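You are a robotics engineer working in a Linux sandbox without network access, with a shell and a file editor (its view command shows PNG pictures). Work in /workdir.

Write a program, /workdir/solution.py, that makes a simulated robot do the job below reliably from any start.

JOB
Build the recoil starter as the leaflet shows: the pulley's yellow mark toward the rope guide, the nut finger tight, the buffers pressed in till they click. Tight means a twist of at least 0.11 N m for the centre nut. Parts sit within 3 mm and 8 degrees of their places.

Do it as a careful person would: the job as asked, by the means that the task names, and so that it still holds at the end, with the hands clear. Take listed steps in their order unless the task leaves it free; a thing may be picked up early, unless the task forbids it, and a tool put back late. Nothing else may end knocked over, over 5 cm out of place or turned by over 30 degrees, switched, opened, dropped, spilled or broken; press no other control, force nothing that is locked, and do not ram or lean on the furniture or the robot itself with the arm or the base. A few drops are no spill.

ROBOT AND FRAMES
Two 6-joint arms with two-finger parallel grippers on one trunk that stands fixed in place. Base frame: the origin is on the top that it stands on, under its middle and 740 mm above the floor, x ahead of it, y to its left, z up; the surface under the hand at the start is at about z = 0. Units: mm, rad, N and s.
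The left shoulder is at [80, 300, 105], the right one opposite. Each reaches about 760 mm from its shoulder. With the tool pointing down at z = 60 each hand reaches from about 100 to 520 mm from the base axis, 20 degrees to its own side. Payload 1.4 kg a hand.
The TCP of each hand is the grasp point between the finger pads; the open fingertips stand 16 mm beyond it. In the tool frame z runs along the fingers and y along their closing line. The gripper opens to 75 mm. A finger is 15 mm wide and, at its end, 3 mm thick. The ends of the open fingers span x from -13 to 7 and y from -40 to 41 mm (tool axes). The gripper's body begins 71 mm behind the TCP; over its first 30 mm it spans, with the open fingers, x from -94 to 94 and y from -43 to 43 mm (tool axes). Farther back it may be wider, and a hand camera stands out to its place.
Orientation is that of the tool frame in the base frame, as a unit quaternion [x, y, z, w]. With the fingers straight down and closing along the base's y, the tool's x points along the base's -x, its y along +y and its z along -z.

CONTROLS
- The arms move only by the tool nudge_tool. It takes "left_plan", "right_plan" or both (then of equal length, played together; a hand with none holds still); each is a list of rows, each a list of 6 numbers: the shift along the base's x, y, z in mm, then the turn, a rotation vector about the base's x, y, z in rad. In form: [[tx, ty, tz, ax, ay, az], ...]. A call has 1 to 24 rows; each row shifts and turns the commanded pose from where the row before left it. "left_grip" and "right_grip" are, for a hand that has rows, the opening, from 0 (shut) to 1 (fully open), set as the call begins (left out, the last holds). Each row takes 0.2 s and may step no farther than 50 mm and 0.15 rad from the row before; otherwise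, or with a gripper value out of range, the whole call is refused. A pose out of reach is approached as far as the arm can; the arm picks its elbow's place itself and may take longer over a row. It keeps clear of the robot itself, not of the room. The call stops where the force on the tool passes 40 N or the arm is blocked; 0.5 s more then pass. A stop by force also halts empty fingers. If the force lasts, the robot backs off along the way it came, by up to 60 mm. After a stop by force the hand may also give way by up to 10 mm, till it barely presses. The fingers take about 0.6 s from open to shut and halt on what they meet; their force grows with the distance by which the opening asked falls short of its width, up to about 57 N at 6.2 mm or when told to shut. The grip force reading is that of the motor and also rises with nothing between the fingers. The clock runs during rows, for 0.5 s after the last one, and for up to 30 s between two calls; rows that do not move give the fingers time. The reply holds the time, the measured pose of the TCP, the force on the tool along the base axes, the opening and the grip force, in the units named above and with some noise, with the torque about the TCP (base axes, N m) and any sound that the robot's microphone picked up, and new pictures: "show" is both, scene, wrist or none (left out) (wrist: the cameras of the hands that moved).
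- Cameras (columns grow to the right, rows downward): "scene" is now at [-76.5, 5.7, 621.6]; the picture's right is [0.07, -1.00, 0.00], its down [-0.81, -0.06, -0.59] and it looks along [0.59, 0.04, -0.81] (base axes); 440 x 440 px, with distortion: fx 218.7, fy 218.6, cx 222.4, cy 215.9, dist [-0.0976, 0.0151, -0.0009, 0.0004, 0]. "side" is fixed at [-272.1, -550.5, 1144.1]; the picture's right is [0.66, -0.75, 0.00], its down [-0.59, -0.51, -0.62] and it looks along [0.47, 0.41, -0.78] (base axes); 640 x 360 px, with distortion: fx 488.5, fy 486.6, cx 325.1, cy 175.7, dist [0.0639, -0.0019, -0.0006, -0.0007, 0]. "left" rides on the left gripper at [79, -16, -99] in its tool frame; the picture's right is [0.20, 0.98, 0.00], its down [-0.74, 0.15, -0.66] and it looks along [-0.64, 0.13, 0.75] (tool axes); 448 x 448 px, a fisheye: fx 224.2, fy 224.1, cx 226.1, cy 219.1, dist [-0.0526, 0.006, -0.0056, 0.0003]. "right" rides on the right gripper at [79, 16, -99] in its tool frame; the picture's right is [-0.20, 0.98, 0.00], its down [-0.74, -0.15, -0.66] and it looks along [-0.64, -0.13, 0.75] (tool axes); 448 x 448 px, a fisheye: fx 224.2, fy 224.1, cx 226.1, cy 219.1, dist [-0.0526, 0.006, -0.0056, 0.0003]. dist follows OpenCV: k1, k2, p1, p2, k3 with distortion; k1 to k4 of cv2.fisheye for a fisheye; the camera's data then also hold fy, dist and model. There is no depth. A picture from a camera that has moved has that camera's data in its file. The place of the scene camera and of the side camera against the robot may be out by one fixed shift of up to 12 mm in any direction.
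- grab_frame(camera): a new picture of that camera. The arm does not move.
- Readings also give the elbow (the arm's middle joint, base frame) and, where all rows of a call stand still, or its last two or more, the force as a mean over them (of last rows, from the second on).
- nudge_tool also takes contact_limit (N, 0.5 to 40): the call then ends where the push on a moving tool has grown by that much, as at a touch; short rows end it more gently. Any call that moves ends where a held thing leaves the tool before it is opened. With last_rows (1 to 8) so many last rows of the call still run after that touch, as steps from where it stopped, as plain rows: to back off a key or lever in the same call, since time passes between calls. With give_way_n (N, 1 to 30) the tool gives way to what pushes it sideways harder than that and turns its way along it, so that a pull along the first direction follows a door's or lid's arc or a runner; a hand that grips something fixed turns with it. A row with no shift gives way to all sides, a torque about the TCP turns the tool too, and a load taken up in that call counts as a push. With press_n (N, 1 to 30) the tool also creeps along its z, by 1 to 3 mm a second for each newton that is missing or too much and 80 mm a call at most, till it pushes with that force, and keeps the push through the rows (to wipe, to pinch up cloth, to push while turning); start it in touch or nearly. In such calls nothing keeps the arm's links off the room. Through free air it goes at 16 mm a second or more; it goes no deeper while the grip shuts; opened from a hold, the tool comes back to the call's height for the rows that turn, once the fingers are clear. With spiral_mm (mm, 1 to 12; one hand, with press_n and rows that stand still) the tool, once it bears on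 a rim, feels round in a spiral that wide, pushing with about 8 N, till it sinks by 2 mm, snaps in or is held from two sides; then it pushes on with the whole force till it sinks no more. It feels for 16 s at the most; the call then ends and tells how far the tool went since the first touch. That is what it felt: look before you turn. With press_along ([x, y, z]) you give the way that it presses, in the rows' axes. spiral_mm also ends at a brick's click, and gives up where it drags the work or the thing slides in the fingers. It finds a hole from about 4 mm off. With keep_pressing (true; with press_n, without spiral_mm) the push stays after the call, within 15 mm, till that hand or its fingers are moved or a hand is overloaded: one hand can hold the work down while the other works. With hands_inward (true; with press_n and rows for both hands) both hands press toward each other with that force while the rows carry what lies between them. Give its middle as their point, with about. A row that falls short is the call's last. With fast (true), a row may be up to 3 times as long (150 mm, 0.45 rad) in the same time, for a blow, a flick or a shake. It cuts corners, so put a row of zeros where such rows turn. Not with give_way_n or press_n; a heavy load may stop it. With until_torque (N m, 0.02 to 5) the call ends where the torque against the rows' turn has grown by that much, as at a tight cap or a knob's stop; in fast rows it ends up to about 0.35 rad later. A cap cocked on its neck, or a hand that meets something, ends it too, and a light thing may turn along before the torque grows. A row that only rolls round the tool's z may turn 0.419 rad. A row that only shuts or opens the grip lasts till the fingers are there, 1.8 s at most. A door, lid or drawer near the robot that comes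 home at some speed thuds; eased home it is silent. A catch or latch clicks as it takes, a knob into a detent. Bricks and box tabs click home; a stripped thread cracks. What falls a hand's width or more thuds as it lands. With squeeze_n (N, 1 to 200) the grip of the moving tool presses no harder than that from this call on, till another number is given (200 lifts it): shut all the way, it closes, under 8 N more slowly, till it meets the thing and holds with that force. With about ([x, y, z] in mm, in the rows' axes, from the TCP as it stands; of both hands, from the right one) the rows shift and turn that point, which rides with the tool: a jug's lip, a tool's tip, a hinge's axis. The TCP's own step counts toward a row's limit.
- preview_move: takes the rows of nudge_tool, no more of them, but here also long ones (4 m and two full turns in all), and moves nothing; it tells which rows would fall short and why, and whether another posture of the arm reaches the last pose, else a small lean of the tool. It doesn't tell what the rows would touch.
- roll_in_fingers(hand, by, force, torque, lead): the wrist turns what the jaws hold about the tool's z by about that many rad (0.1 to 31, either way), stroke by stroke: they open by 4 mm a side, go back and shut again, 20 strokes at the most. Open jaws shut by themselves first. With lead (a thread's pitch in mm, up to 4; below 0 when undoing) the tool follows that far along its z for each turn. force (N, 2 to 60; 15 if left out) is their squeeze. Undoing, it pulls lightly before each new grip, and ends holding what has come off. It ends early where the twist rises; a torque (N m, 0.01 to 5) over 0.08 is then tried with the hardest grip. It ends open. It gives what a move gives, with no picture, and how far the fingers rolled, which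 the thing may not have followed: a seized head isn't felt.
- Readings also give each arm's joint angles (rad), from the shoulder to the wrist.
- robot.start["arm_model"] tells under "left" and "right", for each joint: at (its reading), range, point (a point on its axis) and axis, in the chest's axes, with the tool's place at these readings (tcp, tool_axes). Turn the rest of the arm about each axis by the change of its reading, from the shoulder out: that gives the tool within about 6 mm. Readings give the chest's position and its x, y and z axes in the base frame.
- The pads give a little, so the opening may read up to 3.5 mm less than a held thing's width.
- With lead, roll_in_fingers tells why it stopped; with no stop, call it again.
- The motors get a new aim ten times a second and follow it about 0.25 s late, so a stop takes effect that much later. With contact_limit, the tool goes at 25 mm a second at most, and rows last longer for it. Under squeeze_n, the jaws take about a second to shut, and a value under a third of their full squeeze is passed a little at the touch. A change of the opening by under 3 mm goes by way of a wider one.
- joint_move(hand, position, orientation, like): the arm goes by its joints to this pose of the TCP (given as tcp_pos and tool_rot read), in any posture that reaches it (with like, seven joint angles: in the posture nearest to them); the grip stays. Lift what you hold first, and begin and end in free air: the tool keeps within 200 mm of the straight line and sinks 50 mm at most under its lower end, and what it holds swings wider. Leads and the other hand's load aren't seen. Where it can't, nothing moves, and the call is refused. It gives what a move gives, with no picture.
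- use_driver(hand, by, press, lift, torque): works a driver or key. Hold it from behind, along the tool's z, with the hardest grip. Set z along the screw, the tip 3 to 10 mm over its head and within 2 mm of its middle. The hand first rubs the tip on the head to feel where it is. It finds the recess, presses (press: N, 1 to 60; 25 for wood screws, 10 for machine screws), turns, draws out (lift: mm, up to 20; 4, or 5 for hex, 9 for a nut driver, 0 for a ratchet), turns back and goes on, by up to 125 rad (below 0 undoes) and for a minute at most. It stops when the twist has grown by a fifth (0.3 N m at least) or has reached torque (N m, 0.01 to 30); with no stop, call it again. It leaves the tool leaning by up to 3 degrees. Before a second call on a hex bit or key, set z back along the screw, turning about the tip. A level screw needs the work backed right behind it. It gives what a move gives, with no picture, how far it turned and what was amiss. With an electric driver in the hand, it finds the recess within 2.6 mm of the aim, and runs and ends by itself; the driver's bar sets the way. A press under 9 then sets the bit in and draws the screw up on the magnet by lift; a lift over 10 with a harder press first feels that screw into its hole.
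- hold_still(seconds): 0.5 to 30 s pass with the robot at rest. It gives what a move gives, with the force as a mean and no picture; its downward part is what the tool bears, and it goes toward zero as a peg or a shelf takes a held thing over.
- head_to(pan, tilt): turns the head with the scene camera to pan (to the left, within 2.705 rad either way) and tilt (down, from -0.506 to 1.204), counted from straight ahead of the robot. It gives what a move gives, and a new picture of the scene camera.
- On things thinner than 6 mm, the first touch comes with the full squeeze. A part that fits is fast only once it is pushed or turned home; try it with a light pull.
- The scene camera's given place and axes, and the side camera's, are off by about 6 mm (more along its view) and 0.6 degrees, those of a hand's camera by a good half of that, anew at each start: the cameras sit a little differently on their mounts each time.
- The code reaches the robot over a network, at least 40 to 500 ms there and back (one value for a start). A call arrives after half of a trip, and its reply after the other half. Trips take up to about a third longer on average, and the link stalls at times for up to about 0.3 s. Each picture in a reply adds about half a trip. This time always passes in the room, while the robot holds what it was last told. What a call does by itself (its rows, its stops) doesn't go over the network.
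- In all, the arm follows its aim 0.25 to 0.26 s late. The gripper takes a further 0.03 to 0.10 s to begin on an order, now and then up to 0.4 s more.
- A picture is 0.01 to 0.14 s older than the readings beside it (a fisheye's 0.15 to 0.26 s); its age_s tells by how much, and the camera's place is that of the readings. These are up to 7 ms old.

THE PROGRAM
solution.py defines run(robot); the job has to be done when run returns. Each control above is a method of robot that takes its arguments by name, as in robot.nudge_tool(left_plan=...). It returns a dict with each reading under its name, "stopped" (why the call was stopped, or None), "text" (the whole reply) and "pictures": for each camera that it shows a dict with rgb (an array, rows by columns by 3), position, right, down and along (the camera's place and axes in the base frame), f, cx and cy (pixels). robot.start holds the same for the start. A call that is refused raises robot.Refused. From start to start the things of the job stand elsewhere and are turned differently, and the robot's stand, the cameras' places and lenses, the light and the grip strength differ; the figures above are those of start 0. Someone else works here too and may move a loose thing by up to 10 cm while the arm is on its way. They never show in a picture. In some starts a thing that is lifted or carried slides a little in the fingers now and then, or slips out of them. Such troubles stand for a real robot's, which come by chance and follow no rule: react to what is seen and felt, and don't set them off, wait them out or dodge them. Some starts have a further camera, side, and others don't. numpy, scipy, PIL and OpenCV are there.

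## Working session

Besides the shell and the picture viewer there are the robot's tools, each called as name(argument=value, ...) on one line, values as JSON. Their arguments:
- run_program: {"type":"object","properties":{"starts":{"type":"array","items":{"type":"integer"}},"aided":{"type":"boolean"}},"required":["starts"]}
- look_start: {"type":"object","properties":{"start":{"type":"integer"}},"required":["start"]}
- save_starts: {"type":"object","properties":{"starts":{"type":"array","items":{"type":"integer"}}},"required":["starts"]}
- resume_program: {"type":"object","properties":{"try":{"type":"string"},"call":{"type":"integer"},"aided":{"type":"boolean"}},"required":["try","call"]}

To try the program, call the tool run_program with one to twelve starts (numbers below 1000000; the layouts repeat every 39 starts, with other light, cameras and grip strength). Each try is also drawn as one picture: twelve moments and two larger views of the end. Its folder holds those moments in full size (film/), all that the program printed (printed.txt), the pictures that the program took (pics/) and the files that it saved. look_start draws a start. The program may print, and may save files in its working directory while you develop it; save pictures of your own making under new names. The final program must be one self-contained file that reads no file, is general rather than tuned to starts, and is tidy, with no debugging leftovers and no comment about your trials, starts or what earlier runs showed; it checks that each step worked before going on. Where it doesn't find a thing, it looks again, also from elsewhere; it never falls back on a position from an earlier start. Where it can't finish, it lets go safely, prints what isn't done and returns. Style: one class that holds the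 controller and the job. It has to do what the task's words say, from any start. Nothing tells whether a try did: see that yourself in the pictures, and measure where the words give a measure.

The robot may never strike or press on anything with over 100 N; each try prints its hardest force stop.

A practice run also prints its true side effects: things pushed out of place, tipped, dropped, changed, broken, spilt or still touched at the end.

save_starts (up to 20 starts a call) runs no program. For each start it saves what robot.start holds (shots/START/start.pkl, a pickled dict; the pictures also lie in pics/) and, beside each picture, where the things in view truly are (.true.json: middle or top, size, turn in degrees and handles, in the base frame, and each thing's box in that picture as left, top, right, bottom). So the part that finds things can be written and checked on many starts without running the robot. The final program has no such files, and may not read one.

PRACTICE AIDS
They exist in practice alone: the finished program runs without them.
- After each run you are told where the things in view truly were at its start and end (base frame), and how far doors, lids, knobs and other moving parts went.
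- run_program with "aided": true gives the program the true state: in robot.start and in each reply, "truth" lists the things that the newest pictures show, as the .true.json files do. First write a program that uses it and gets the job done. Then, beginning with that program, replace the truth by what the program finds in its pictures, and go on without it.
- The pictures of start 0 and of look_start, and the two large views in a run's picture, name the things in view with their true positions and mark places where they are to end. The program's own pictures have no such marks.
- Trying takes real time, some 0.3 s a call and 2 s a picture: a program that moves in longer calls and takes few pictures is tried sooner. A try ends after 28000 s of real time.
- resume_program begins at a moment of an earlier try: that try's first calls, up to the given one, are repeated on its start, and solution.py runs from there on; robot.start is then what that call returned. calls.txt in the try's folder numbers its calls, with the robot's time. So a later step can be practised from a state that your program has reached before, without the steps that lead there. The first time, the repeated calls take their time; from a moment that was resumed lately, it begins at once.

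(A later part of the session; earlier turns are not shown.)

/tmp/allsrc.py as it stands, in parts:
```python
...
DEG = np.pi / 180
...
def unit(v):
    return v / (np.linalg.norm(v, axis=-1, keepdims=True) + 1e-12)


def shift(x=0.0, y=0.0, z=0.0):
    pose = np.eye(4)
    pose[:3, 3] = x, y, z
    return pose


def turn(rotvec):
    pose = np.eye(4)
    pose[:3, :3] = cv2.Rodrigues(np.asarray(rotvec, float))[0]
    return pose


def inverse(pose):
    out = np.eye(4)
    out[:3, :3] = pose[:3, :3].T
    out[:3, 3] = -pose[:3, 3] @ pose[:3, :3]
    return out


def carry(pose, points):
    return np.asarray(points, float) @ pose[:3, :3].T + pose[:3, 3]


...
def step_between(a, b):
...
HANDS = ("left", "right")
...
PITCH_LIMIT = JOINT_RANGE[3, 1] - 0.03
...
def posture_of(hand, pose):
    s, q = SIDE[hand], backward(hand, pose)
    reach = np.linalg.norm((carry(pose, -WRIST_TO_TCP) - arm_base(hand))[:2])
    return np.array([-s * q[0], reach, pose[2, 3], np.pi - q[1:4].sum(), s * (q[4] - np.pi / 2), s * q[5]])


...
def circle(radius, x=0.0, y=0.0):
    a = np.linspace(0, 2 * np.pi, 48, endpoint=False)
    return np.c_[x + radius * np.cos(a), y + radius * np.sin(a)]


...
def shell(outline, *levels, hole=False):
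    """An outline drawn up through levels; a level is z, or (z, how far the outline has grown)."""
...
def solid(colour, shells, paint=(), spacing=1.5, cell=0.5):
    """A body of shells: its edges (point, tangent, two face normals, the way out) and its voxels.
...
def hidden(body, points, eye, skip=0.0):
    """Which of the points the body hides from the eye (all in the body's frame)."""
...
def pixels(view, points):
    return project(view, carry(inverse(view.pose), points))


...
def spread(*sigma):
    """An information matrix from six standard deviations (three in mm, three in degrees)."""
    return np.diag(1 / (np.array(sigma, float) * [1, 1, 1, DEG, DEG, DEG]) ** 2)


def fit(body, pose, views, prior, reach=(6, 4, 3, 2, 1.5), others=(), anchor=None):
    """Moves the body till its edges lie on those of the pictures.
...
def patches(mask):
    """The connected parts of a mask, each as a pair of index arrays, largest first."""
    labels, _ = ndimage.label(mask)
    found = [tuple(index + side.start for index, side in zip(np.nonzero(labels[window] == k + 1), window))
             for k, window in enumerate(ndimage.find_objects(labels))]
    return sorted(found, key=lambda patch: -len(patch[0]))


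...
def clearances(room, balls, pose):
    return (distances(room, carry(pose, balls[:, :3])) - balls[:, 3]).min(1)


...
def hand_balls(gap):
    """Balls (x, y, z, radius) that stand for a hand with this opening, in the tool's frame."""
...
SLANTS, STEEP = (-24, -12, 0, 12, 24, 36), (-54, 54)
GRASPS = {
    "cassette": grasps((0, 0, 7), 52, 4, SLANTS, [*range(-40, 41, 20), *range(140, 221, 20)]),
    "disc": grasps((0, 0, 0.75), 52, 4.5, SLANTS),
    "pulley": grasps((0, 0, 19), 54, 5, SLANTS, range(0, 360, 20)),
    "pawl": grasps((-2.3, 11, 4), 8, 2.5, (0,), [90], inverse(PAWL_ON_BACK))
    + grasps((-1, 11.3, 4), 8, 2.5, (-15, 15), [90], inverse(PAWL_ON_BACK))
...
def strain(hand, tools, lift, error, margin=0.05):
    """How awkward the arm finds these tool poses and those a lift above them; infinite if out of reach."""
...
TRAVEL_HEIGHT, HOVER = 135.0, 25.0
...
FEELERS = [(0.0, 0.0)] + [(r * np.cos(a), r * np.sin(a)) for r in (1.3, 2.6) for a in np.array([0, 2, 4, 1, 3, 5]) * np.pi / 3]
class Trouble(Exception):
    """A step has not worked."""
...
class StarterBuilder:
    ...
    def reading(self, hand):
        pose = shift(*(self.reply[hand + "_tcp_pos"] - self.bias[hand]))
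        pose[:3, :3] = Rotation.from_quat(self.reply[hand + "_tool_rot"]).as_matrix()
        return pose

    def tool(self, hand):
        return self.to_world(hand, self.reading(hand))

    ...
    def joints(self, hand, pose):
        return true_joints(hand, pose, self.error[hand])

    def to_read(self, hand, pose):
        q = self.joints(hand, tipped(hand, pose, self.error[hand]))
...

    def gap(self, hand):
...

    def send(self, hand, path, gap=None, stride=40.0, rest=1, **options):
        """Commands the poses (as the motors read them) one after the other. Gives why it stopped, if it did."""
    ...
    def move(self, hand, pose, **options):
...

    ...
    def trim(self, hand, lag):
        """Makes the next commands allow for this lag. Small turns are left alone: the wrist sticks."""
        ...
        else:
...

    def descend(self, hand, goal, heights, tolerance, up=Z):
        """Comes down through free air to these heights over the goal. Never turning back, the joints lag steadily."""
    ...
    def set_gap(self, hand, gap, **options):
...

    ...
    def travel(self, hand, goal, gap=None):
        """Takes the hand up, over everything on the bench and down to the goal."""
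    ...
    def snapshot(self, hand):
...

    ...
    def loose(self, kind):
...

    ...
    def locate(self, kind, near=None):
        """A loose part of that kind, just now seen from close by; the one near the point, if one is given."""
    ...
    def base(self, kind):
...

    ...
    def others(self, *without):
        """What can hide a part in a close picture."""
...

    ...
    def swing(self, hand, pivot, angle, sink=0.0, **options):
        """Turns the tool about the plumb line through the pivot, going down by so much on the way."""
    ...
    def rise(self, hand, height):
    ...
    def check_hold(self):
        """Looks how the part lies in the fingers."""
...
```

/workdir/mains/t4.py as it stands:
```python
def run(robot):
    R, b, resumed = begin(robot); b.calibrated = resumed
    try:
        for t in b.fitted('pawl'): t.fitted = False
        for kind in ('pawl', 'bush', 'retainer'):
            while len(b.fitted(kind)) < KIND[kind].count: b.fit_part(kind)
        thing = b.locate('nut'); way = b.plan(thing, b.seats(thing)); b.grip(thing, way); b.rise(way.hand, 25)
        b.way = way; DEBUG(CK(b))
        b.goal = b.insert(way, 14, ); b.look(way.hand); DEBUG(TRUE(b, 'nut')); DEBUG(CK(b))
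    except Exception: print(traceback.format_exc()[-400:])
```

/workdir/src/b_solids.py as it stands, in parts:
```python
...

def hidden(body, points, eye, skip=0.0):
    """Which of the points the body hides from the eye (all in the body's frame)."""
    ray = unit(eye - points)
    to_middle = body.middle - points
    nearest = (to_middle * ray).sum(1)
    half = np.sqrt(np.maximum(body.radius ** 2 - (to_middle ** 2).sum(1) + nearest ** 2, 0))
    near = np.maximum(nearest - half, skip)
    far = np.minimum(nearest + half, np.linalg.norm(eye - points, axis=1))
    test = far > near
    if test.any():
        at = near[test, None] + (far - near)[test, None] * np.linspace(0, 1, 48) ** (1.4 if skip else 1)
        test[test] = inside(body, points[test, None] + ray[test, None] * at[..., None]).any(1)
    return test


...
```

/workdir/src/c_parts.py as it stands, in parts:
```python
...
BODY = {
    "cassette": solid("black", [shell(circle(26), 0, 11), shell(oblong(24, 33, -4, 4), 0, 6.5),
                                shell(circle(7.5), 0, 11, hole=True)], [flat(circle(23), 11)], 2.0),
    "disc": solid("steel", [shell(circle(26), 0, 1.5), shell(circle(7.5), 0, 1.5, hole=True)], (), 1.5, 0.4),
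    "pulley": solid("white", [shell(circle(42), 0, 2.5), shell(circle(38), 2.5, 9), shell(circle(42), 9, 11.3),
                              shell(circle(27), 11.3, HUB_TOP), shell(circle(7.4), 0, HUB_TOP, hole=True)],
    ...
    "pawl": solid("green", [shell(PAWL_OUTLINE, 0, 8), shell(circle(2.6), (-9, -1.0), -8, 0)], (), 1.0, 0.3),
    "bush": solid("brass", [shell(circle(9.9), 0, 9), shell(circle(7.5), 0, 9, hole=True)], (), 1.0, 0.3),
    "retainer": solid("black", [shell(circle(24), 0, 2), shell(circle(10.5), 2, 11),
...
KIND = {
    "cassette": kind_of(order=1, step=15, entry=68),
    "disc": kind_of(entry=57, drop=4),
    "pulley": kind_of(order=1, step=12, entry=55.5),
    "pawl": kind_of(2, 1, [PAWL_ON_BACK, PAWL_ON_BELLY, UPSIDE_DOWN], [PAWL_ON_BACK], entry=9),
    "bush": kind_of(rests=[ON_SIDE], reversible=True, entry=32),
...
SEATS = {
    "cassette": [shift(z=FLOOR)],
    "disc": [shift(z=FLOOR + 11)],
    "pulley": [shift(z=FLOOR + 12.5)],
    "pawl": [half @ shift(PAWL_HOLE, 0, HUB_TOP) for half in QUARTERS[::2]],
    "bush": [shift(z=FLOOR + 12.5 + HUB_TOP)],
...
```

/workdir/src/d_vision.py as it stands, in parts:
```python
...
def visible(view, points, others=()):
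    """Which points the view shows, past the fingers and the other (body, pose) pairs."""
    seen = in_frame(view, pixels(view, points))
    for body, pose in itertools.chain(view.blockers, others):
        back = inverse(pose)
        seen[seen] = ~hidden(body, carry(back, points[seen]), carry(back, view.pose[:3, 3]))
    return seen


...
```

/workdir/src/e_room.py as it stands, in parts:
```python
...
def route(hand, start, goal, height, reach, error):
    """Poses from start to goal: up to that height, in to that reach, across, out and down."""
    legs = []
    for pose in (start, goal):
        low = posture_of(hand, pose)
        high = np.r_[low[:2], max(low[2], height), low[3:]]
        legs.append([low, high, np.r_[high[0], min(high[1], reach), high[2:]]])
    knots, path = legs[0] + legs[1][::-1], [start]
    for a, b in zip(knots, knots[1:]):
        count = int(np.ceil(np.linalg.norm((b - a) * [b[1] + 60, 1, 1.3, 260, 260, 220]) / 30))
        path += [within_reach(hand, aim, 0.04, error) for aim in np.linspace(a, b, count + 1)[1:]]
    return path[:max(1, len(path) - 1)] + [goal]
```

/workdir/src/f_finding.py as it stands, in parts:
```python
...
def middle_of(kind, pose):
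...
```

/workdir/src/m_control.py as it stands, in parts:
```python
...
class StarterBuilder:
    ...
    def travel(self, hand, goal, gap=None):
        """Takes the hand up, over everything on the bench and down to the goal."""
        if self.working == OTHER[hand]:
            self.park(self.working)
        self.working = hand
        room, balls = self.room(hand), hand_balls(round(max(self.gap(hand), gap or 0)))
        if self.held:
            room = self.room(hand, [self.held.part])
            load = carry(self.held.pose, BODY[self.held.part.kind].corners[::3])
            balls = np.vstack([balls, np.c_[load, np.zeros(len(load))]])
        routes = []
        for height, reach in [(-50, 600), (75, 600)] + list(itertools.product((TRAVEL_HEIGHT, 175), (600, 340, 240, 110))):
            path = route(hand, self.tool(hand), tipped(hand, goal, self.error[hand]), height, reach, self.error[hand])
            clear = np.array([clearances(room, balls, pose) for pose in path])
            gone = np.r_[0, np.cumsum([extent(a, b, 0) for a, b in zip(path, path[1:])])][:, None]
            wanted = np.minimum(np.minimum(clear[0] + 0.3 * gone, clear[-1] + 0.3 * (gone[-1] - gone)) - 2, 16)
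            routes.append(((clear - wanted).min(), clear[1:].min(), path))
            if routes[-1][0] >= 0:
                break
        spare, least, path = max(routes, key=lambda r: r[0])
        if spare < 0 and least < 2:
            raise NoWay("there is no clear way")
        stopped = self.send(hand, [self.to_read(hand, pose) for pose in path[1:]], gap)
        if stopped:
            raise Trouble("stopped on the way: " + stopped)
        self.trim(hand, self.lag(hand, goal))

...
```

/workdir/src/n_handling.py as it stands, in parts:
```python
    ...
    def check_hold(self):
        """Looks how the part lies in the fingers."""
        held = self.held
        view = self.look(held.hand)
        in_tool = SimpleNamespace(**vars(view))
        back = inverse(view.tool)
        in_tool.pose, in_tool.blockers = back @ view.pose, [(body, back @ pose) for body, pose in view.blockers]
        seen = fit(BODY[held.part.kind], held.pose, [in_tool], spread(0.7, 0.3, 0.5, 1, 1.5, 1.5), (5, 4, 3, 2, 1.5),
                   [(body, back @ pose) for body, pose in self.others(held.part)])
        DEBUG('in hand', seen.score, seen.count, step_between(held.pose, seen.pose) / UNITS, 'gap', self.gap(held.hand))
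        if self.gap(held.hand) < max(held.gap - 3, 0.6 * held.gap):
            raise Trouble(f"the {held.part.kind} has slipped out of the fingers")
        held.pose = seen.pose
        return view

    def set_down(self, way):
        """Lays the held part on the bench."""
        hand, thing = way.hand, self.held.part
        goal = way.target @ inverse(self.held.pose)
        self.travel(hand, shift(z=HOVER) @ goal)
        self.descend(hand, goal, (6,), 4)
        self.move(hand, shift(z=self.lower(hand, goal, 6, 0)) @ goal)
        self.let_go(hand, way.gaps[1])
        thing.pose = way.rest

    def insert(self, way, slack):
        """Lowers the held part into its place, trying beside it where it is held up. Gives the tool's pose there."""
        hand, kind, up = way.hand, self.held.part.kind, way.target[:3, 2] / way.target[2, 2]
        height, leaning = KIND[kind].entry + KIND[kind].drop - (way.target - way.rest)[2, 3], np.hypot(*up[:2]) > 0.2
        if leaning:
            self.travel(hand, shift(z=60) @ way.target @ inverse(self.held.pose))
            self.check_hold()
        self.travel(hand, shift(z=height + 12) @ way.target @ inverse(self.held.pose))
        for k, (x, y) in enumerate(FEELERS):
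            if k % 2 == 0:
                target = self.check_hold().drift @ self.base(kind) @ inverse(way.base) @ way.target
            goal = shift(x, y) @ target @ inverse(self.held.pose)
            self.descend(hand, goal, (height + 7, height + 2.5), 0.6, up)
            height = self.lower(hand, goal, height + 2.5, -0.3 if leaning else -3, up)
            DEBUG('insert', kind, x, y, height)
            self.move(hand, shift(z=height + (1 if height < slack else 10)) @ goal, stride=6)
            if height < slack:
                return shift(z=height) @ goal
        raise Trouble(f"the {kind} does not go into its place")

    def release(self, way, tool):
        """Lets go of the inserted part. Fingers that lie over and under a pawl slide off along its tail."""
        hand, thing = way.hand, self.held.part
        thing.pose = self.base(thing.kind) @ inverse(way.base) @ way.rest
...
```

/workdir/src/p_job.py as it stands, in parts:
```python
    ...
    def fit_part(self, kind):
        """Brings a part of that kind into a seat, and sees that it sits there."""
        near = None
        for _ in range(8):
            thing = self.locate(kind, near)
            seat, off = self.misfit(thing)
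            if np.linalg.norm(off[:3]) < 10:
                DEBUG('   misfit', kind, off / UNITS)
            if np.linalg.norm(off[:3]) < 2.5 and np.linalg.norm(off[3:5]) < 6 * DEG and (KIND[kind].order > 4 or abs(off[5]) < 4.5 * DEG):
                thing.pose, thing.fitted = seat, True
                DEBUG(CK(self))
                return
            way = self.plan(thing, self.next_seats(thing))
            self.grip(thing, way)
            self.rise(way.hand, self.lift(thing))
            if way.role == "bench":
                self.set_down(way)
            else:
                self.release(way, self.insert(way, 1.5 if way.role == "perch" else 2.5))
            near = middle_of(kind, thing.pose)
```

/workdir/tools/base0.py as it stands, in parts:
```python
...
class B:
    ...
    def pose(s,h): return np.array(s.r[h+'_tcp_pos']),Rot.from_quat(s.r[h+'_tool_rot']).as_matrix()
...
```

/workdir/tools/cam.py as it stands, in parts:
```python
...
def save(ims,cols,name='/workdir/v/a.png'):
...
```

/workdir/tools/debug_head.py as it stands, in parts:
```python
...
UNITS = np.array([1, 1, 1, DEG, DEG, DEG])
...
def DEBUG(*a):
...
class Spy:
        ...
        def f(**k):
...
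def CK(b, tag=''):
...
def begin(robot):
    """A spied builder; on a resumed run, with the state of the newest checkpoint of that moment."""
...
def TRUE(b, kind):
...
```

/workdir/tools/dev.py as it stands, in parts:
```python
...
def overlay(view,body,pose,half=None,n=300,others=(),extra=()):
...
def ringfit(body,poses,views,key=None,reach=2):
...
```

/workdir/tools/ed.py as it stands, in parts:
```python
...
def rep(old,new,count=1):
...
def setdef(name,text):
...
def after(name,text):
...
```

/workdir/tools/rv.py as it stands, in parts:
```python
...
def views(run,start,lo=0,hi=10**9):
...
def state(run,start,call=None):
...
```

View /workdir/v/a.png

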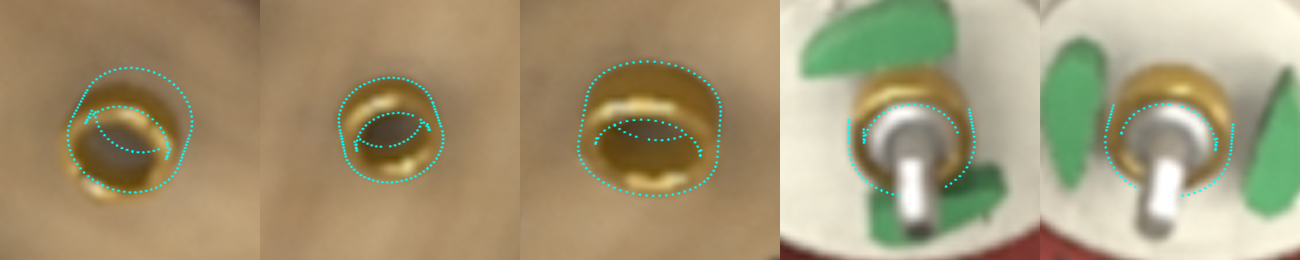

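```bash
cd /workdir; cat > /tmp/e.py <<'E'
from ed import *
rep('''carry(back, view.pose[:3, 3]))
    return seen''','''carry(back, view.pose[:3, 3]), 2.5)
    return seen''')
rep("def hidden(body, points, eye, skip=0.0):","def hidden(body, points, eye, skip):")
rep("** (1.4 if skip else 1)","** 1.3")
rep('''(all in the body's frame)."""''','''(all in the body's frame), with parts more than skip away."""''')
E
./py /tmp/e.py; cat > /tmp/f.py <<'E'
from rv import *
b=state(23,0); V=[v for v in views(23,0,502,533) if v.call!=516]+views(22,0,441,447)
t=b.loose('bush')[0]
P=[shift(3,-1,0)@t.pose if v.call<510 else b.housing@SEATS['bush'][0] for v in V]
def mk(R,r,ct,cb,ci): return solid("brass",[shell(circle(R),*([(0,-cb),cb] if cb else [0]),9-ct,(9,-ct)),shell(circle(r),0,9-ci,(9,ci),hole=True)],(),1.0,0.3)
for a in [(9.9,7.5,.01,0,.01),(9.9,7.5,1,0,.01),(9.9,7.5,1,0,.6),(9.9,7.5,.8,.8,.6),(9.6,7.3,.8,0,.6),(9.6,7.3,.8,.6,.01),(9.4,7.3,.8,0,.01),(9.7,7.0,.8,0,.01),(9.7,7.3,1.3,0,.01)]:
    B=mk(*a); F=[max((fit(B,shift(*d)@p,[v],spread(3,3,1,1,1,5),others=b.others()) for d in ((0,0),(2,0),(-2,0),(0,2),(0,-2))),key=lambda f:f.score) for v,p in zip(V,P)]
    print(a,np.array([f.score for f in F]),np.array([f.pose[2,3] for f in F]))
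B=mk(9.7,7.3,1,0,.01)
F=[max((fit(B,shift(*d)@p,[v],spread(3,3,1,1,1,5),others=b.others()) for d in ((0,0),(2,0),(-2,0),(0,2),(0,-2))),key=lambda f:f.score) for v,p in zip(V,P)]
ringfit(B,[f.pose for f in F],V)
Image.fromarray(np.hstack([overlay(v,B,f.pose,half=24,n=220,others=b.others()) for v,f in zip(V,F)][:6])).save('v/a.png')
E
./py /tmp/f.py
```

```text
(9.9, 7.5, 0.01, 0, 0.01) [0.46 0.53 0.52 0.32 0.29 0.47 0.5  0.52] [-0.35 -0.39 -1.01 57.86 57.91 -0.41 -0.44 -0.68]
(9.9, 7.5, 1, 0, 0.01) [0.48 0.56 0.55 0.34 0.31 0.5  0.52 0.56] [ 0.01 -0.45 -0.78 58.12 57.98 -0.22 -0.46 -0.34]
(9.9, 7.5, 1, 0, 0.6) [0.47 0.55 0.55 0.35 0.31 0.48 0.49 0.55] [-0.06 -0.51 -0.92 58.03 57.87 -0.33 -0.47 -0.26]
(9.9, 7.5, 0.8, 0.8, 0.6) [0.46 0.52 0.52 0.33 0.29 0.46 0.48 0.52] [ 0.47 -0.24 -0.46 57.8  57.94 -0.09 -0.47  0.15]
(9.6, 7.3, 0.8, 0, 0.6) [0.43 0.52 0.54 0.37 0.32 0.46 0.49 0.52] [ 0.41  0.12  0.07 58.31 58.21  0.27 -0.26  0.45]
(9.6, 7.3, 0.8, 0.6, 0.01) [0.4  0.48 0.52 0.35 0.31 0.43 0.47 0.5 ] [ 0.67  0.25  0.27 58.34 58.24  0.47 -0.01  0.52]
(9.4, 7.3, 0.8, 0, 0.01) [0.38 0.47 0.49 0.33 0.3  0.43 0.47 0.48] [ 0.79  0.37  0.51 58.48 58.38  0.69  0.15  0.58]
(9.7, 7.0, 0.8, 0, 0.01) [0.45 0.54 0.54 0.34 0.34 0.49 0.51 0.53] [ 0.46  0.1   0.04 58.34 58.19  0.42 -0.3   0.02]
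(9.7, 7.3, 1.3, 0, 0.01) [0.46 0.53 0.52 0.35 0.33 0.49 0.51 0.54] [ 0.69  0.26  0.06 58.22 58.31  0.14 -0.23  0.49]
   (7.0, '0.0', '') 131 out,z [-0.1   0.17] clear 0.68 med 0.32
   (7.0, '9.0', '') 177 out,z [ 0.42 -0.54] clear 0.44 med 0.40
   (7.0, 'side', '') 60 out,z [ 1.64 -0.  ] clear 0.55 med 0.59
   (9.0, '9.0', '') 25 out,z [0.08 0.35] clear 0.43 med 0.39
   (10.0, '0.0', '') 231 out,z [-0.   -0.21] clear 0.78 med 0.11
   (10.0, '8.0', '') 231 out,z [0.08 0.04] clear 0.46 med 0.20
   (10.0, 'side', '') 128 out,z [0.15 0.  ] clear 0.57 med 0.25
```

View /workdir/v/a.png

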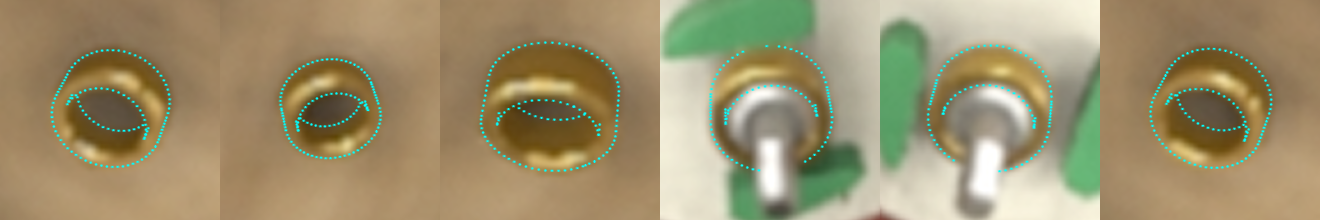

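```bash
cd /workdir; cat > /tmp/e.py <<'E'
from ed import *
rep("[shell(circle(9.9), 0, 9), shell(circle(7.5), 0, 9, hole=True)]","[shell(circle(9.75), 0, 8, (9, -1.0)), shell(circle(7.3), 0, 9, hole=True)]")
rep('''            thing = self.locate(kind, near)
''','''            DEBUG(CK(self))
            thing = self.locate(kind, near)
''')
E
./py /tmp/e.py; sed -i "/for t in b.fitted('pawl')/d" mains/t4.py; CK="23:0:501" ./build mains/t4.py
```

```text
1774 solution.py
```

resume_program(try="023_start0", call=501, aided=true)

```text
start 0: the program ran to its end; ended at 1066 s after 121 calls; force stops 0; side effects: recoil bush is still touched; picture: runs/024_start0/film.png
truly, at the start (base frame, mm): spring cassette middle [176.0, 130.0, 6.0], turned -106.0 degrees; spring cover disc middle [292.0, 203.0, 19.0], turned -60.0 degrees; rope pulley middle [407.0, 304.0, 13.0], turned 180.0 degrees; pawl middle [208.0, 5.0, 4.0], turned -99.0 degrees; pawl middle [173.0, -7.0, 4.0], turned 96.0 degrees; friction bush middle [490.0, 20.0, 5.0], turned 124.0 degrees; pawl retainer middle [290.0, 344.0, 6.0], turned 61.0 degrees; rope guide middle [432.0, 173.0, 9.0], turned -143.0 degrees; air baffle middle [439.0, -154.0, 8.0], turned -81.0 degrees; centre nut middle [380.0, -323.0, 6.0], turned -130.0 degrees; corner buffer middle [443.0, 36.0, 11.0], turned 110.0 degrees; corner buffer middle [359.0, -116.0, 9.0], turned -29.0 degrees; corner buffer middle [508.0, 82.0, 11.0], turned 66.0 degrees; corner buffer middle [433.0, -21.0, 11.0], turned 104.0 degrees; shim board middle [292.0, 203.0, 9.0], turned -60.0 degrees; starter parts board middle [249.0, -227.0, 12.0], turned -95.0 degrees
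truly, at the end (base frame, mm): rope pulley middle [340.0, 40.0, 48.0], turned -90.0 degrees; pawl middle [334.0, 57.0, 58.0], turned 93.0 degrees; pawl middle [345.0, 24.0, 58.0], turned -84.0 degrees; friction bush middle [343.0, 36.0, 80.0], turned 138.0 degrees; pawl retainer middle [290.0, 344.0, 6.0], turned 61.0 degrees; rope guide middle [432.0, 173.0, 9.0], turned -143.0 degrees; air baffle middle [439.0, -154.0, 8.0], turned -81.0 degrees; centre nut middle [380.0, -323.0, 6.0], turned -130.0 degrees; corner buffer middle [359.0, -116.0, 9.0], turned -29.0 degrees; corner buffer middle [508.0, 82.0, 11.0], turned 66.0 degrees; corner buffer middle [433.0, -21.0, 11.0], turned 104.0 degrees; shim board middle [292.0, 203.0, 9.0], turned -60.0 degrees; cylinder barrel middle [255.0, -428.0, 30.0], turned -90.0 degrees; new piston middle [250.0, -520.0, 18.0], turned -90.0 degrees; piston pin middle [245.0, -592.0, 16.0], turned -90.0 degrees; pin rest middle [245.0, -592.0, 6.0], turned -90.0 degrees
                          ~~~~~~~~~~^^^^^^
  File "solution.py", line 1714, in fit_part
    self.release(way, self.insert(way, 1.5 if way.role == "perch" else 2.5))
                      ~~~~~~~~~~~^^^^^^^^^^^^^^^^^^^^^^^^^^^^^^^^^^^^^^^^^^
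  File "solution.py", line 1672, in insert
    raise Trouble(f"the {kind} does not go into its place")
<run_path>.Trouble: the bush does not go into its place
```

```bash
cd /workdir; W=170 ./lg 24 0 | grep -v '] pulley\|CK'
```

```text
[c501] resumed 910.60
[c505] located bush 0.49 [504.84 14.34 7.13] tilt 0.52 [([490,20,5],124,0)]
[c505] plan bush 4.21 [('l',0,'b',4,[21,-12,-30],31.8),('l',1,'s',4,[23,-8,-19],31.8)]
[c507] hover 0.53 116 [-1.33 2.65 -0.3 -0.04 -0.02 -0.16]
[c515] gripped 17.70 33.30 [-0.23 -0.28 -0.25 0.05 -0.23 -0.29]
[c518] in hand 0.08 68 [-0.92 0.09 -0.37 0.04 0.16 -0.05] gap 17.30
[c524] lower 24.50 [ 2.25 -1.23 31.74 -0.6 -0.16 0.08] [0.3,0.1,5.2] None
[c525] lower 21.50 [ 2.19 -1.59 31.78 -0.88 -0.42 0.04] [0.2,0.5,6.3] None
[c525] insert bush 0.00 0.00 31.78
[c529] lower 24.28 [ 1.23 -1.58 31.51 -0.83 -0.57 0.07] [-0.2,0.7,4] None
[c530] lower 21.28 [ 1.23 -1.68 31.41 -0.84 -0.57 0.07] [0.3,0.4,6.1] None
[c530] insert bush 1.30 0.00 31.41
[c532] in hand 0.16 68 [-0.39 -0. -0.15 -0.14 0.36 0.16] gap 17.30
[c535] lower 23.91 [ 0.73 0.93 25.24 0.23 0.1 0.11] [0.3,-0.6,-0.6] None
[c536] lower 13.91 [-0.02 -0.29 16.72 0.05 -0.08 -0.14] [-0.1,0.6,0.4] None
[c537] lower 3.91 [ 0.78 0.76 9.77 -0.13 -0.36 -0.01] [-1.8,0.9,1.2] None
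[c538] lower -6.09 [ 0.19 -0.26 9.87 -0.53 -0.68 -0.17] [-0.2,1.8,6.8] None
[c539] lower -9.09 [ 0.16 -0.37 9.78 -0.62 -1. -0.02] [-1.5,2,7.9] None
[c539] insert bush -0.65 1.13 9.78
[c547] lower 2.28 [-0.76 0.92 9.85 0.46 0.82 0.22] [-1.2,3.1,6.7] None
[c548] lower -0.72 [-0.76 0.92 9.65 0.46 0.82 0.22] [-0.3,1,7.8] None
[c548] insert bush -0.65 -1.13 9.65
[c550] in hand 0.21 63 [-1.99 -0.12 -0.63 0.06 1.1 -0.05] gap 17.30
[c555] lower 2.15 [ 0.38 -0.45 11.16 -0.67 -0.45 -0.09] [0.4,0.7,4.8] None
[c556] lower -0.85 [ 0.25 -0.72 11.12 -1.07 -0.88 -0.02] [-1.8,2.1,6.2] None
[c556] insert bush 0.65 1.13 11.12
[c564] lower 3.62 [-0.23 -0.79 11.22 -1.44 -1.16 0.19] [-0.2,0.8,4] None
[c565] lower 0.62 [-0.44 -1. 11.01 -1.42 -1.18 0.09] [-0.6,0.9,5.1] None
[c565] insert bush -1.30 0.00 11.01
[c567] in hand 0.28 69 [-0.25 0.07 -0.04 0.13 0.68 -0.13] gap 17.60
[c574] lower 3.51 [-0.22 0.53 11.55 -0.9 -0.66 0.13] [-1.7,1.3,6] None
[c575] lower 0.51 [-0.12 0.43 11.45 -0.9 -0.66 0.13] [-1.1,2,8.1] None
[c575] insert bush 0.65 -1.13 11.45
[c579] lower 3.95 [-0.25 0.39 11.45 -0.55 -0.36 0.01] [-1,1.6,7] None
[c580] lower -6.05 [-0.36 -0.02 11.25 -1.25 -0.89 0.06] [-2.3,1.9,11.1] None
[c580] insert bush 2.60 0.00 11.25
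[c582] in hand 0.22 69 [-0.12 -0.03 0.01 -0.1 0.15 0.12] gap 17.60
[c588] lower 3.75 [ 2.94 -2.03 11.32 -1.09 -0.88 0.22] [-0.1,0.1,2.1] None
[c589] lower 0.75 [ 2.97 -1.93 11.35 -1.05 -1.02 0.25] [1.2,-0.1,4.7] None
[c589] insert bush -1.30 2.25 11.35
[c596] lower 3.85 [-0.67 0.37 11.33 -0. 0.04 0.37] [-0.5,0.6,7] None
[c597] lower 0.85 [-0.62 0.33 11.3 -0.29 -0.19 0.48] [-0.3,2.2,8] None
[c597] insert bush -1.30 -2.25 11.30
[c599] in hand 0.26 62 [ 0.02 0.08 0. 0.2 -0.04 -0.19] gap 17.60
[c604] lower 3.80 [ 1.57 -0.99 10.94 -0.93 -0.53 0.58] [0,0,4.1] None
[c605] lower 0.80 [ 1.47 -1.12 10.92 -1.09 -0.59 0.52] [0.3,1.6,5.5] None
[c605] insert bush 1.30 2.25 10.92
[c610] lower 3.42 [ 0.48 -0.03 11.06 -0.9 -0.39 0.57] [-0.8,0.1,2.7] None
[c611] lower 0.42 [ 0.6 -0.37 10.98 -1.11 -0.56 0.51] [0,0.8,6.1] None
[c611] insert bush -2.60 0.00 10.98
[c613] in hand 0.28 61 [ 0. 0.01 0.06 -0.02 0.39 0.04] gap 17.60
[c620] lower 3.48 [-1.28 0.59 11.19 0.23 0.37 0.38] [-1.1,0.7,6.6] None
[c621] lower 0.48 [-0.61 1.21 10.66 0.16 0.28 0.49] [-1.5,1.9,7.3] None
[c621] insert bush 1.30 -2.25 10.66
```

```bash
cd /workdir; cat > tools/hv.py <<'E'
# ./py tools/hv.py RUN START call...   crops round the fingertips
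from rv import *
r,s=int(sys.argv[1]),int(sys.argv[2]); C=[int(c) for c in sys.argv[3:]]; half=float(os.environ.get('H',45)); n=int(os.environ.get('N',250))
ims=[]
for v in views(r,s,min(C),max(C)):
    if v.call in C or len(C)==2:
        c=pixels(v,carry(v.tool,[0,0,float(os.environ.get('Z',16))])); k=n/2/half
        im=cv2.warpAffine(v.rgb,np.array([[k,0,n/2-k*c[0]],[0,k,n/2-k*c[1]]]),(n,n),flags=cv2.INTER_CUBIC)
        im=np.ascontiguousarray((255*(im/255.)**0.75).astype(np.uint8)); cv2.putText(im,str(v.call),(3,14),0,0.5,(255,255,0)); ims.append(im)
while len(ims)>5 and len(ims)%5: ims.append(0*ims[0])
Image.fromarray(np.vstack([np.hstack(ims[i:i+5]) for i in range(0,len(ims),5)])).save('v/a.png')
E
./py tools/hv.py 24 0 507 518 532 550 613; cp v/a.png v/b.png; ./py tools/hv.py 23 0 507 516; ./py -c "
from PIL import Image
a=Image.open('v/a.png');b=Image.open('v/b.png');c=Image.new('RGB',(1250,500));c.paste(b,(0,0));c.paste(a,(0,250));c.save('v/a.png')
from rv import *
for v in views(24,0,505,620): print(v.call,[(t['centre'],t['tilt']) for t in v.truth if 'bush' in t['name']], v.tool[:3,3])"; ./rw 24 0 left 508 517 | cut -c1-200
```

```text
505 [([490.0, 20.0, 5.0], 0)] [471.32  38.59  86.73]
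507 [([490.0, 20.0, 5.0], 0)] [502.54  19.57  42.63]
518 [([349.0, 49.0, 92.0], 3)] [358.81  50.76 112.01]
532 [([343.0, 34.0, 104.0], 0)] [351.87  41.11 117.28]
550 [([342.0, 36.0, 79.0], 3)] [349.87  41.5   92.9 ]
567 [([340.0, 35.0, 82.0], 0)] [347.28  41.56  95.09]
582 [([344.0, 37.0, 83.0], 1)] [351.21  43.07  96.09]
599 [([341.0, 35.0, 79.0], 3)] [347.62  41.44  92.09]
613 [([337.0, 37.0, 80.0], 2)] [345.27  44.26  93.09]
508 {'plan': ([-1.32,1.79,-7.15,-0.0,0.0,-0.0],3)} tcp_pos: [488.6,32.1,29.6] wrist_force: [2.7,-2.2,2.1] torque: [0.01,0.04,-0.01] finger_gap: 31.9 grip_force: 0.0 left joints allow a turn about the 
509 {'plan': ([0.83,0.64,-3.97,0.0,-0.0,0.0],2)} tcp_pos: [489.4,32.8,27.5] wrist_force: [-0.3,-1.1,-1.1] torque: [0.01,0.04,0.03] finger_gap: 31.9 grip_force: 0.0 left joints allow a turn about the t
510 {'plan': ([0.24,0.19,-1.62,0.0,0.0,0.0],2)} tcp_pos: [490.0,33.0,26.7] wrist_force: [0.8,-1.0,0.9] torque: [-0.03,0.03,0.05] finger_gap: 31.9 grip_force: 0.1 left joints allow a turn about the too
511 {'plan': ([-0.21,0.05,-0.86,0.0,0.0,0.0],2)} tcp_pos: [490.1,32.4,26.9] wrist_force: [0.1,-0.3,0.1] torque: [-0.01,0.01,0.01] finger_gap: 31.9 grip_force: 0.1 left joints allow a turn about the to
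512 {'plan': ([-0.28,0.48,-1.08,0.0,0.0,0.0],2)} tcp_pos: [489.0,33.1,23.8] wrist_force: [-0.3,-0.3,-0.3] torque: [-0.01,0.04,0.0] finger_gap: 31.9 grip_force: 0.1 left joints allow a turn about the t
513 {'plan': ([-0.06,-0.08,-8.0,0.0,-0.0,0.0],3)} tcp_pos: [490.3,33.4,18.9] wrist_force: [0.4,-0.2,0.2] torque: [0.0,0.02,0.01] finger_gap: 31.9 grip_force: 0.1 left joints allow a turn about the too
514 {'plan': ([-0.5,-0.29,-1.13,0.0,0.0,0.0],2)} tcp_pos: [489.8,33.2,17.1] wrist_force: [-0.3,-0.6,0.0] torque: [-0.01,0.01,-0.01] finger_gap: 31.9 grip_force: 0.1 left joints allow a turn about the 
515 {'plan': ([0.0,0.0,0.0,0.0,0.0,0.0],3),'squeeze_n': 35,'grip': 0.0} tcp_pos: [489.5,33.9,17.0] wrist_force: [-0.6,1.3,-0.2] mean force: [-0.55,0.26,0.24] torque: [0.01,0.02,-0.02] finger_gap: 17.7
516 {'plan': ([0.08,1.1,24.66,0.01,0.01,-0.0],4)} tcp_pos: [488.9,34.1,38.6] wrist_force: [-0.7,0.4,-0.5] torque: [0.04,0.02,-0.02] finger_gap: 17.7 grip_force: 33.5 left joints allow a turn about the
517 {'plan': ([-147.08,20.01,74.68,0.0,-0.01,0.05],13)} tcp_pos: [354.0,61.1,110.1] wrist_force: [0.6,2.6,-1.1] torque: [-0.02,0.0,0.06] finger_gap: 17.3 grip_force: 33.4 left joints allow a turn abou
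```

View /workdir/v/a.png

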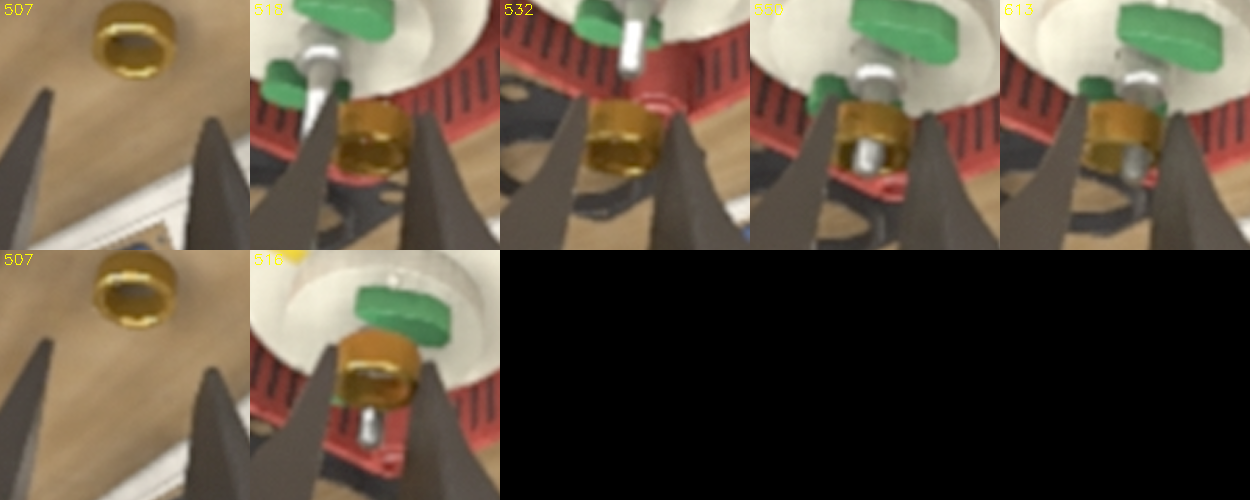

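```bash
cd /workdir; cat > /tmp/e.py <<'E'
from ed import *
rep('''high = np.r_[low[:2], max(low[2], height), low[3:]]''','''high = np.r_[low[:2], max(start[2, 3], goal[2, 3], height), low[3:]]''')
rep('''[b[1] + 60, 1, 1.3, 260, 260, 220]) / 30))''','''[b[1] + 60, 1, 1.3, 260, 260, 220]) / 15))''')
rep('''stopped = self.send(hand, [self.to_read(hand, pose) for pose in path[1:]], gap)''','''stopped = self.send(hand, [self.to_read(hand, pose) for pose in path[:0:-2][::-1]], gap)''')
setdef('lower','''
    def lower(self, hand, goal, deepest=-3.0, up=Z, push=6.0):
        """Goes down toward the goal, aiming that far below the tool, till it is held up. Gives its height over the goal."""
        height, stalls = -self.lag(hand, goal)[2], 0
        while stalls < 2 and height > deepest:
            aim = height - (1.5 * push if stalls else min(push, height - deepest + 2))
            self.move(hand, shift(*max(aim, 0) * up + min(aim, 0) * Z) @ goal, stride=4)
            lag = self.lag(hand, goal)
            DEBUG('   lower', aim, -lag / UNITS, self.reply[hand + '_wrist_force'], self.reply['stopped'])
            stalls, height = (stalls + 1) * (height + lag[2] < 1.2), -lag[2]
            if not stalls:
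                self.trim(hand, np.r_[0.6 * (lag[:3] + height * up), 0, 0, 0])
        return height
''')
rep("self.lower(hand, goal, 6, 0)","self.lower(hand, goal, 0)")
after('refit','''
def fit_in_hand(kind, pose, view, others):
    """The fit, in the tool's frame, of a part that may have slid or swung between the fingers."""
    body = BODY[kind]
    best = fit(body, pose, [view], spread(0.7, 0.3, 0.5, 1, 1.5, 1.5), (5, 4, 3, 2, 1.5), others)
    across = unit(np.cross(middle_of(kind, pose) - view.pose[:3, 3], Y))
    slid = max((fit(body, shift(*slide * across + 12 * Z) @ turn(swing * DEG * Y) @ shift(z=-12) @ pose, [view],
                    spread(2, 0.3, 2, 1, 8, 2), (6, 5, 4, 3, 2, 1.5), others, pose)
                for slide in (-8, -4, 0, 4, 8) for swing in (-14, 0, 14)), key=lambda f: f.score)
    return slid if slid.score > 1.15 * best.score + 0.03 else best
''')
rep('''        seen = fit(BODY[held.part.kind], held.pose, [in_tool], spread(0.7, 0.3, 0.5, 1, 1.5, 1.5), (5, 4, 3, 2, 1.5),
                   [(body, back @ pose) for body, pose in self.others(held.part)])
''','''        seen = fit_in_hand(held.part.kind, held.pose, in_tool, [(body, back @ pose) for body, pose in self.others(held.part)])
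''')
setdef('insert','''
    def insert(self, way, slack):
        """Lowers the held part into its place, trying beside it where it is held up. Gives the tool's pose there."""
        hand, kind, up = way.hand, self.held.part.kind, way.target[:3, 2] / way.target[2, 2]
        height, leaning = KIND[kind].entry + KIND[kind].drop - (way.target - way.rest)[2, 3], np.hypot(*up[:2]) > 0.2
        if leaning:
            self.travel(hand, shift(z=60) @ way.target @ inverse(self.held.pose))
            self.check_hold()
        self.travel(hand, shift(z=height + 16) @ way.target @ inverse(self.held.pose))
        tried = 0
        for _ in range(len(FEELERS)):
            if tried % 2 == 0:
                target = self.check_hold().drift @ self.base(kind) @ inverse(way.base) @ way.target
            goal = shift(*FEELERS[tried]) @ target @ inverse(self.held.pose)
            self.descend(hand, goal, (height + 7, height + 2.5), 0.6, up)
            reached = self.lower(hand, goal, -0.3, up, 8) if leaning else self.lower(hand, goal)
            DEBUG('insert', kind, *FEELERS[tried], reached)
            self.move(hand, shift(z=reached + (1 if reached < slack else 12)) @ goal, stride=6)
            if reached < slack:
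                return shift(z=reached) @ goal
            tried, height = (tried + 1) * (reached > height - 5), reached
        raise Trouble(f"the {kind} does not go into its place")
''')
E
./py /tmp/e.py; CK="23:0:501" ./build mains/t4.py
```

```text
1784 solution.py
```

resume_program(try="023_start0", call=501, aided=true)

```text
start 0: the program ran to its end; ended at 1093 s after 99 calls; force stops 0; side effects: recoil nut is still touched; picture: runs/025_start0/film.png
truly, at the start (base frame, mm): spring cassette middle [176.0, 130.0, 6.0], turned -106.0 degrees; spring cover disc middle [292.0, 203.0, 19.0], turned -60.0 degrees; rope pulley middle [407.0, 304.0, 13.0], turned 180.0 degrees; pawl middle [208.0, 5.0, 4.0], turned -99.0 degrees; pawl middle [173.0, -7.0, 4.0], turned 96.0 degrees; friction bush middle [490.0, 20.0, 5.0], turned 124.0 degrees; pawl retainer middle [290.0, 344.0, 6.0], turned 61.0 degrees; rope guide middle [432.0, 173.0, 9.0], turned -143.0 degrees; air baffle middle [439.0, -154.0, 8.0], turned -81.0 degrees; centre nut middle [380.0, -323.0, 6.0], turned -130.0 degrees; corner buffer middle [443.0, 36.0, 11.0], turned 110.0 degrees; corner buffer middle [359.0, -116.0, 9.0], turned -29.0 degrees; corner buffer middle [508.0, 82.0, 11.0], turned 66.0 degrees; corner buffer middle [433.0, -21.0, 11.0], turned 104.0 degrees; shim board middle [292.0, 203.0, 9.0], turned -60.0 degrees; starter parts board middle [249.0, -227.0, 12.0], turned -95.0 degrees
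truly, at the end (base frame, mm): rope pulley middle [340.0, 40.0, 48.0], turned -90.0 degrees; pawl middle [333.0, 57.0, 58.0], turned 93.0 degrees; pawl middle [345.0, 24.0, 58.0], turned -84.0 degrees; friction bush middle [340.0, 40.0, 62.0], turned 128.0 degrees; pawl retainer middle [340.0, 39.0, 73.0], turned 28.0 degrees; rope guide middle [432.0, 173.0, 9.0], turned -143.0 degrees; air baffle middle [439.0, -154.0, 8.0], turned -81.0 degrees; centre nut middle [340.0, 40.0, 91.0], turned 135.0 degrees; corner buffer middle [443.0, 36.0, 11.0], turned 110.0 degrees; corner buffer middle [359.0, -116.0, 9.0], turned -29.0 degrees; corner buffer middle [508.0, 82.0, 11.0], turned 66.0 degrees; corner buffer middle [433.0, -21.0, 11.0], turned 104.0 degrees; shim board middle [292.0, 203.0, 9.0], turned -60.0 degrees; starter leaflet middle [639.0, 40.0, 133.0], turned -90.0 degrees; starter parts board middle [249.0, -227.0, 12.0], turned -95.0 degrees
```

```bash
cd /workdir; W=170 ./lg 25 0 | grep -v '] pulley\|lower\|CK'; ./lg 25 0 | tail -12
```

```text
[c501] resumed 910.60
[c505] located bush 0.34 [501.43 16.09 3.18] tilt 0.41 [([490,20,5],124,0)]
[c505] plan bush 4.20 [('l',0,'b',4,[20,-13,-30],31.8),('l',1,'s',4,[23,-8,-19],31.8)]
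[c507] hover 0.19 117 [ 0.84 -0.98 0.12 -0.02 -0.01 0.01]
[c512] gripped 18.80 33.60 [-0.66 -0.02 0.32 0.19 0.18 -0.66]
[c515] in hand 0.45 87 [-2.08 -0.13 -0.66 -0.16 0.46 0.2 ] gap 18.80
[c535] insert bush 0.00 0.00 -1.38
[c543] located bush 0.33 [353.57 36.54 63.42] tilt 0.35 [([340,40,62],128,0)]
[c543] misfit bush [-0.26 0.58 0.62 0.34 -0.02 -0.17]
[c548] located retainer 0.65 [306.3 341.26 5.52] tilt 0.44 [([290,344,6],61,0)]
[c548] plan retainer 3.41 [('l',0,'b',2,[0,0,88],33),('l',1,'s',2,[0,0,110],33)]
[c551] hover 0.51 148 [-0.47 0.58 0.03 -0.04 -0.1 -0.17]
[c555] gripped 21.10 33.30 [-0.24 0.85 0.09 -0.02 -0.48 -0.47]
[c558] in hand 0.55 125 [-0.45 0.21 -0.31 0.15 0.7 -0.08] gap 21.10
[c566] insert retainer 0.00 0.00 -2.34
[c574] located retainer 0.61 [353.69 34.88 72.31] tilt 0.92 [([340,39,73],28,0)]
[c574] misfit retainer [-0.23 -1.1 -1.39 0.16 0.91 1.18]
[c581] located nut 0.47 [ 390.86 -326.48 5.23] tilt 0.29 [([380,-323,6],-130,0)]
[c581] plan nut 3.51 [('r',0,'b',1,[-3,12,-79],25.9),('r',4,'s',1,[3,-12,106],25.9)]
[c584] hover 0.59 98 [-0.33 -0.88 0.06 -0.02 -0.04 -0.17]
[c588] gripped 13.10 36.30 [ 0.28 0.45 -1.25 0.54 -0.5 0.12]
[c592] in hand 0.26 74 [ 0.1 -0.08 -0.03 -0.09 -0.25 0.05] gap 13.10
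[c598] insert nut 0.00 0.00 4.32
[c600] [([340,40,91],135,0)]
[c584] hover 0.59 98 [-0.33 -0.88 0.06 -0.02 -0.04 -0.17]
[c588] gripped 13.10 36.30 [ 0.28 0.45 -1.25 0.54 -0.5 0.12]
[c589] CK cpu 11
[c592] pulley 0.72 [-0.13 0.37 35. 0. 0. 0.73] sd 0.68 [([340,40,48],-90,0)]
[c592] in hand 0.26 74 [ 0.1 -0.08 -0.03 -0.09 -0.25 0.05] gap 13.10
[c596] lower 6.15 [ 0.27 -0.6 4.76 -0.68 -0. -0.15] [-1.9,-0.7,0.5] None
[c597] lower -1.24 [ 0.57 -0.8 4.49 -0.6 -0.35 -0.25] [0.1,0.9,3.1] None
[c598] lower -4.51 [ 1.01 -0.85 4.32 -0.1 -0.77 -0.05] [0,0.7,3.9] None
[c598] insert nut 0.00 0.00 4.32
[c600] pulley 0.72 [-0.15 0.39 35. 0. 0. -0.01] sd 0.79 [([340,40,48],-90,0)]
[c600] [([340,40,91],135,0)]
[c600] CK cpu 11
```

```bash
cd /workdir; cat > /tmp/e.py <<'E'
from ed import *
after('release','''
    def wrench_way(self, nut):
        """The grasp with which the nut can be turned farthest, and the headings of the nut between which that is."""
        room, yaws, options = self.room(None, [nut]), np.arange(0, 720, 5) * DEG, []
        for hand, grasp in itertools.product(HANDS, GRASPS["nut"][:len(SLANTS)]):
            tools = np.array([self.housing @ SEATS["nut"][0] @ turn(yaw * Z) @ grasp.pose for yaw in yaws])
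            easy = strain(hand, tools, HOVER, self.error[hand], 0.1) < 0.9
            easy &= self.joints(hand, tools)[:, 3] < PITCH_LIMIT
            easy[easy] = [clearances(room, hand_balls(26), tool).min() > 1 for tool in tools[easy]]
            for (run,) in patches(easy)[:1]:
                options.append((grasp.cost * 6 - min(np.ptp(yaws[run]), 3.3) - 0.3 * (hand == self.working),
                                SimpleNamespace(hand=hand, grasp=grasp.pose, width=grasp.width, gaps=(26, 26), span=yaws[run[[0, -1]]])))
        DEBUG('wrench', [(round(c, 2), w.hand, np.ptp(w.span) / DEG) for c, w in options])
        return min(options, key=lambda option: option[0])[1]
''')
E
./py /tmp/e.py; cat > mains/t5.py <<'E'
def run(robot):
    R, b, resumed = begin(robot); b.calibrated = resumed
    try:
        nut = b.held.part; h = b.way.hand; w = b.wrench_way(nut)
        axis = (b.tool(h) @ b.held.pose)[:3, 3]
        def rep(tag, st):
            DEBUG(tag, st, 'post', posture_of(h, b.tool(h))[2:] / [1, DEG, DEG, DEG], 'lag', step_between(b.reading(h), b.command[h]) / UNITS, 'gap', b.gap(h), b.reply[h + '_torque'], b.reply[h + '_wrist_force'])
        b.swing(h, axis, 0, 3.0); rep('push', 0)
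        for k in range(18):
            if k: b.set_gap(h, 0, squeeze_n=20)
            before = b.tool(h)
            st = b.swing(h, axis, -120 * DEG, 0.5, until_torque=0.2); rep('turn', st)
            gone = step_between(before, b.tool(h))[5]
            b.set_gap(h, 24); b.swing(h, axis, -gone)
            if k % 2 == 0 or st: b.snapshot(h); DEBUG(TRUE(b, 'nut'), TRUE(b, 'pulley'), TRUE(b, 'retainer')); DEBUG(CK(b))
        b.held = None; b.rise(h, 30); DEBUG(CK(b))
    except Exception: print(traceback.format_exc()[-400:])
E
CK="25:0:600" ./build mains/t5.py
```

```text
1806 solution.py
```

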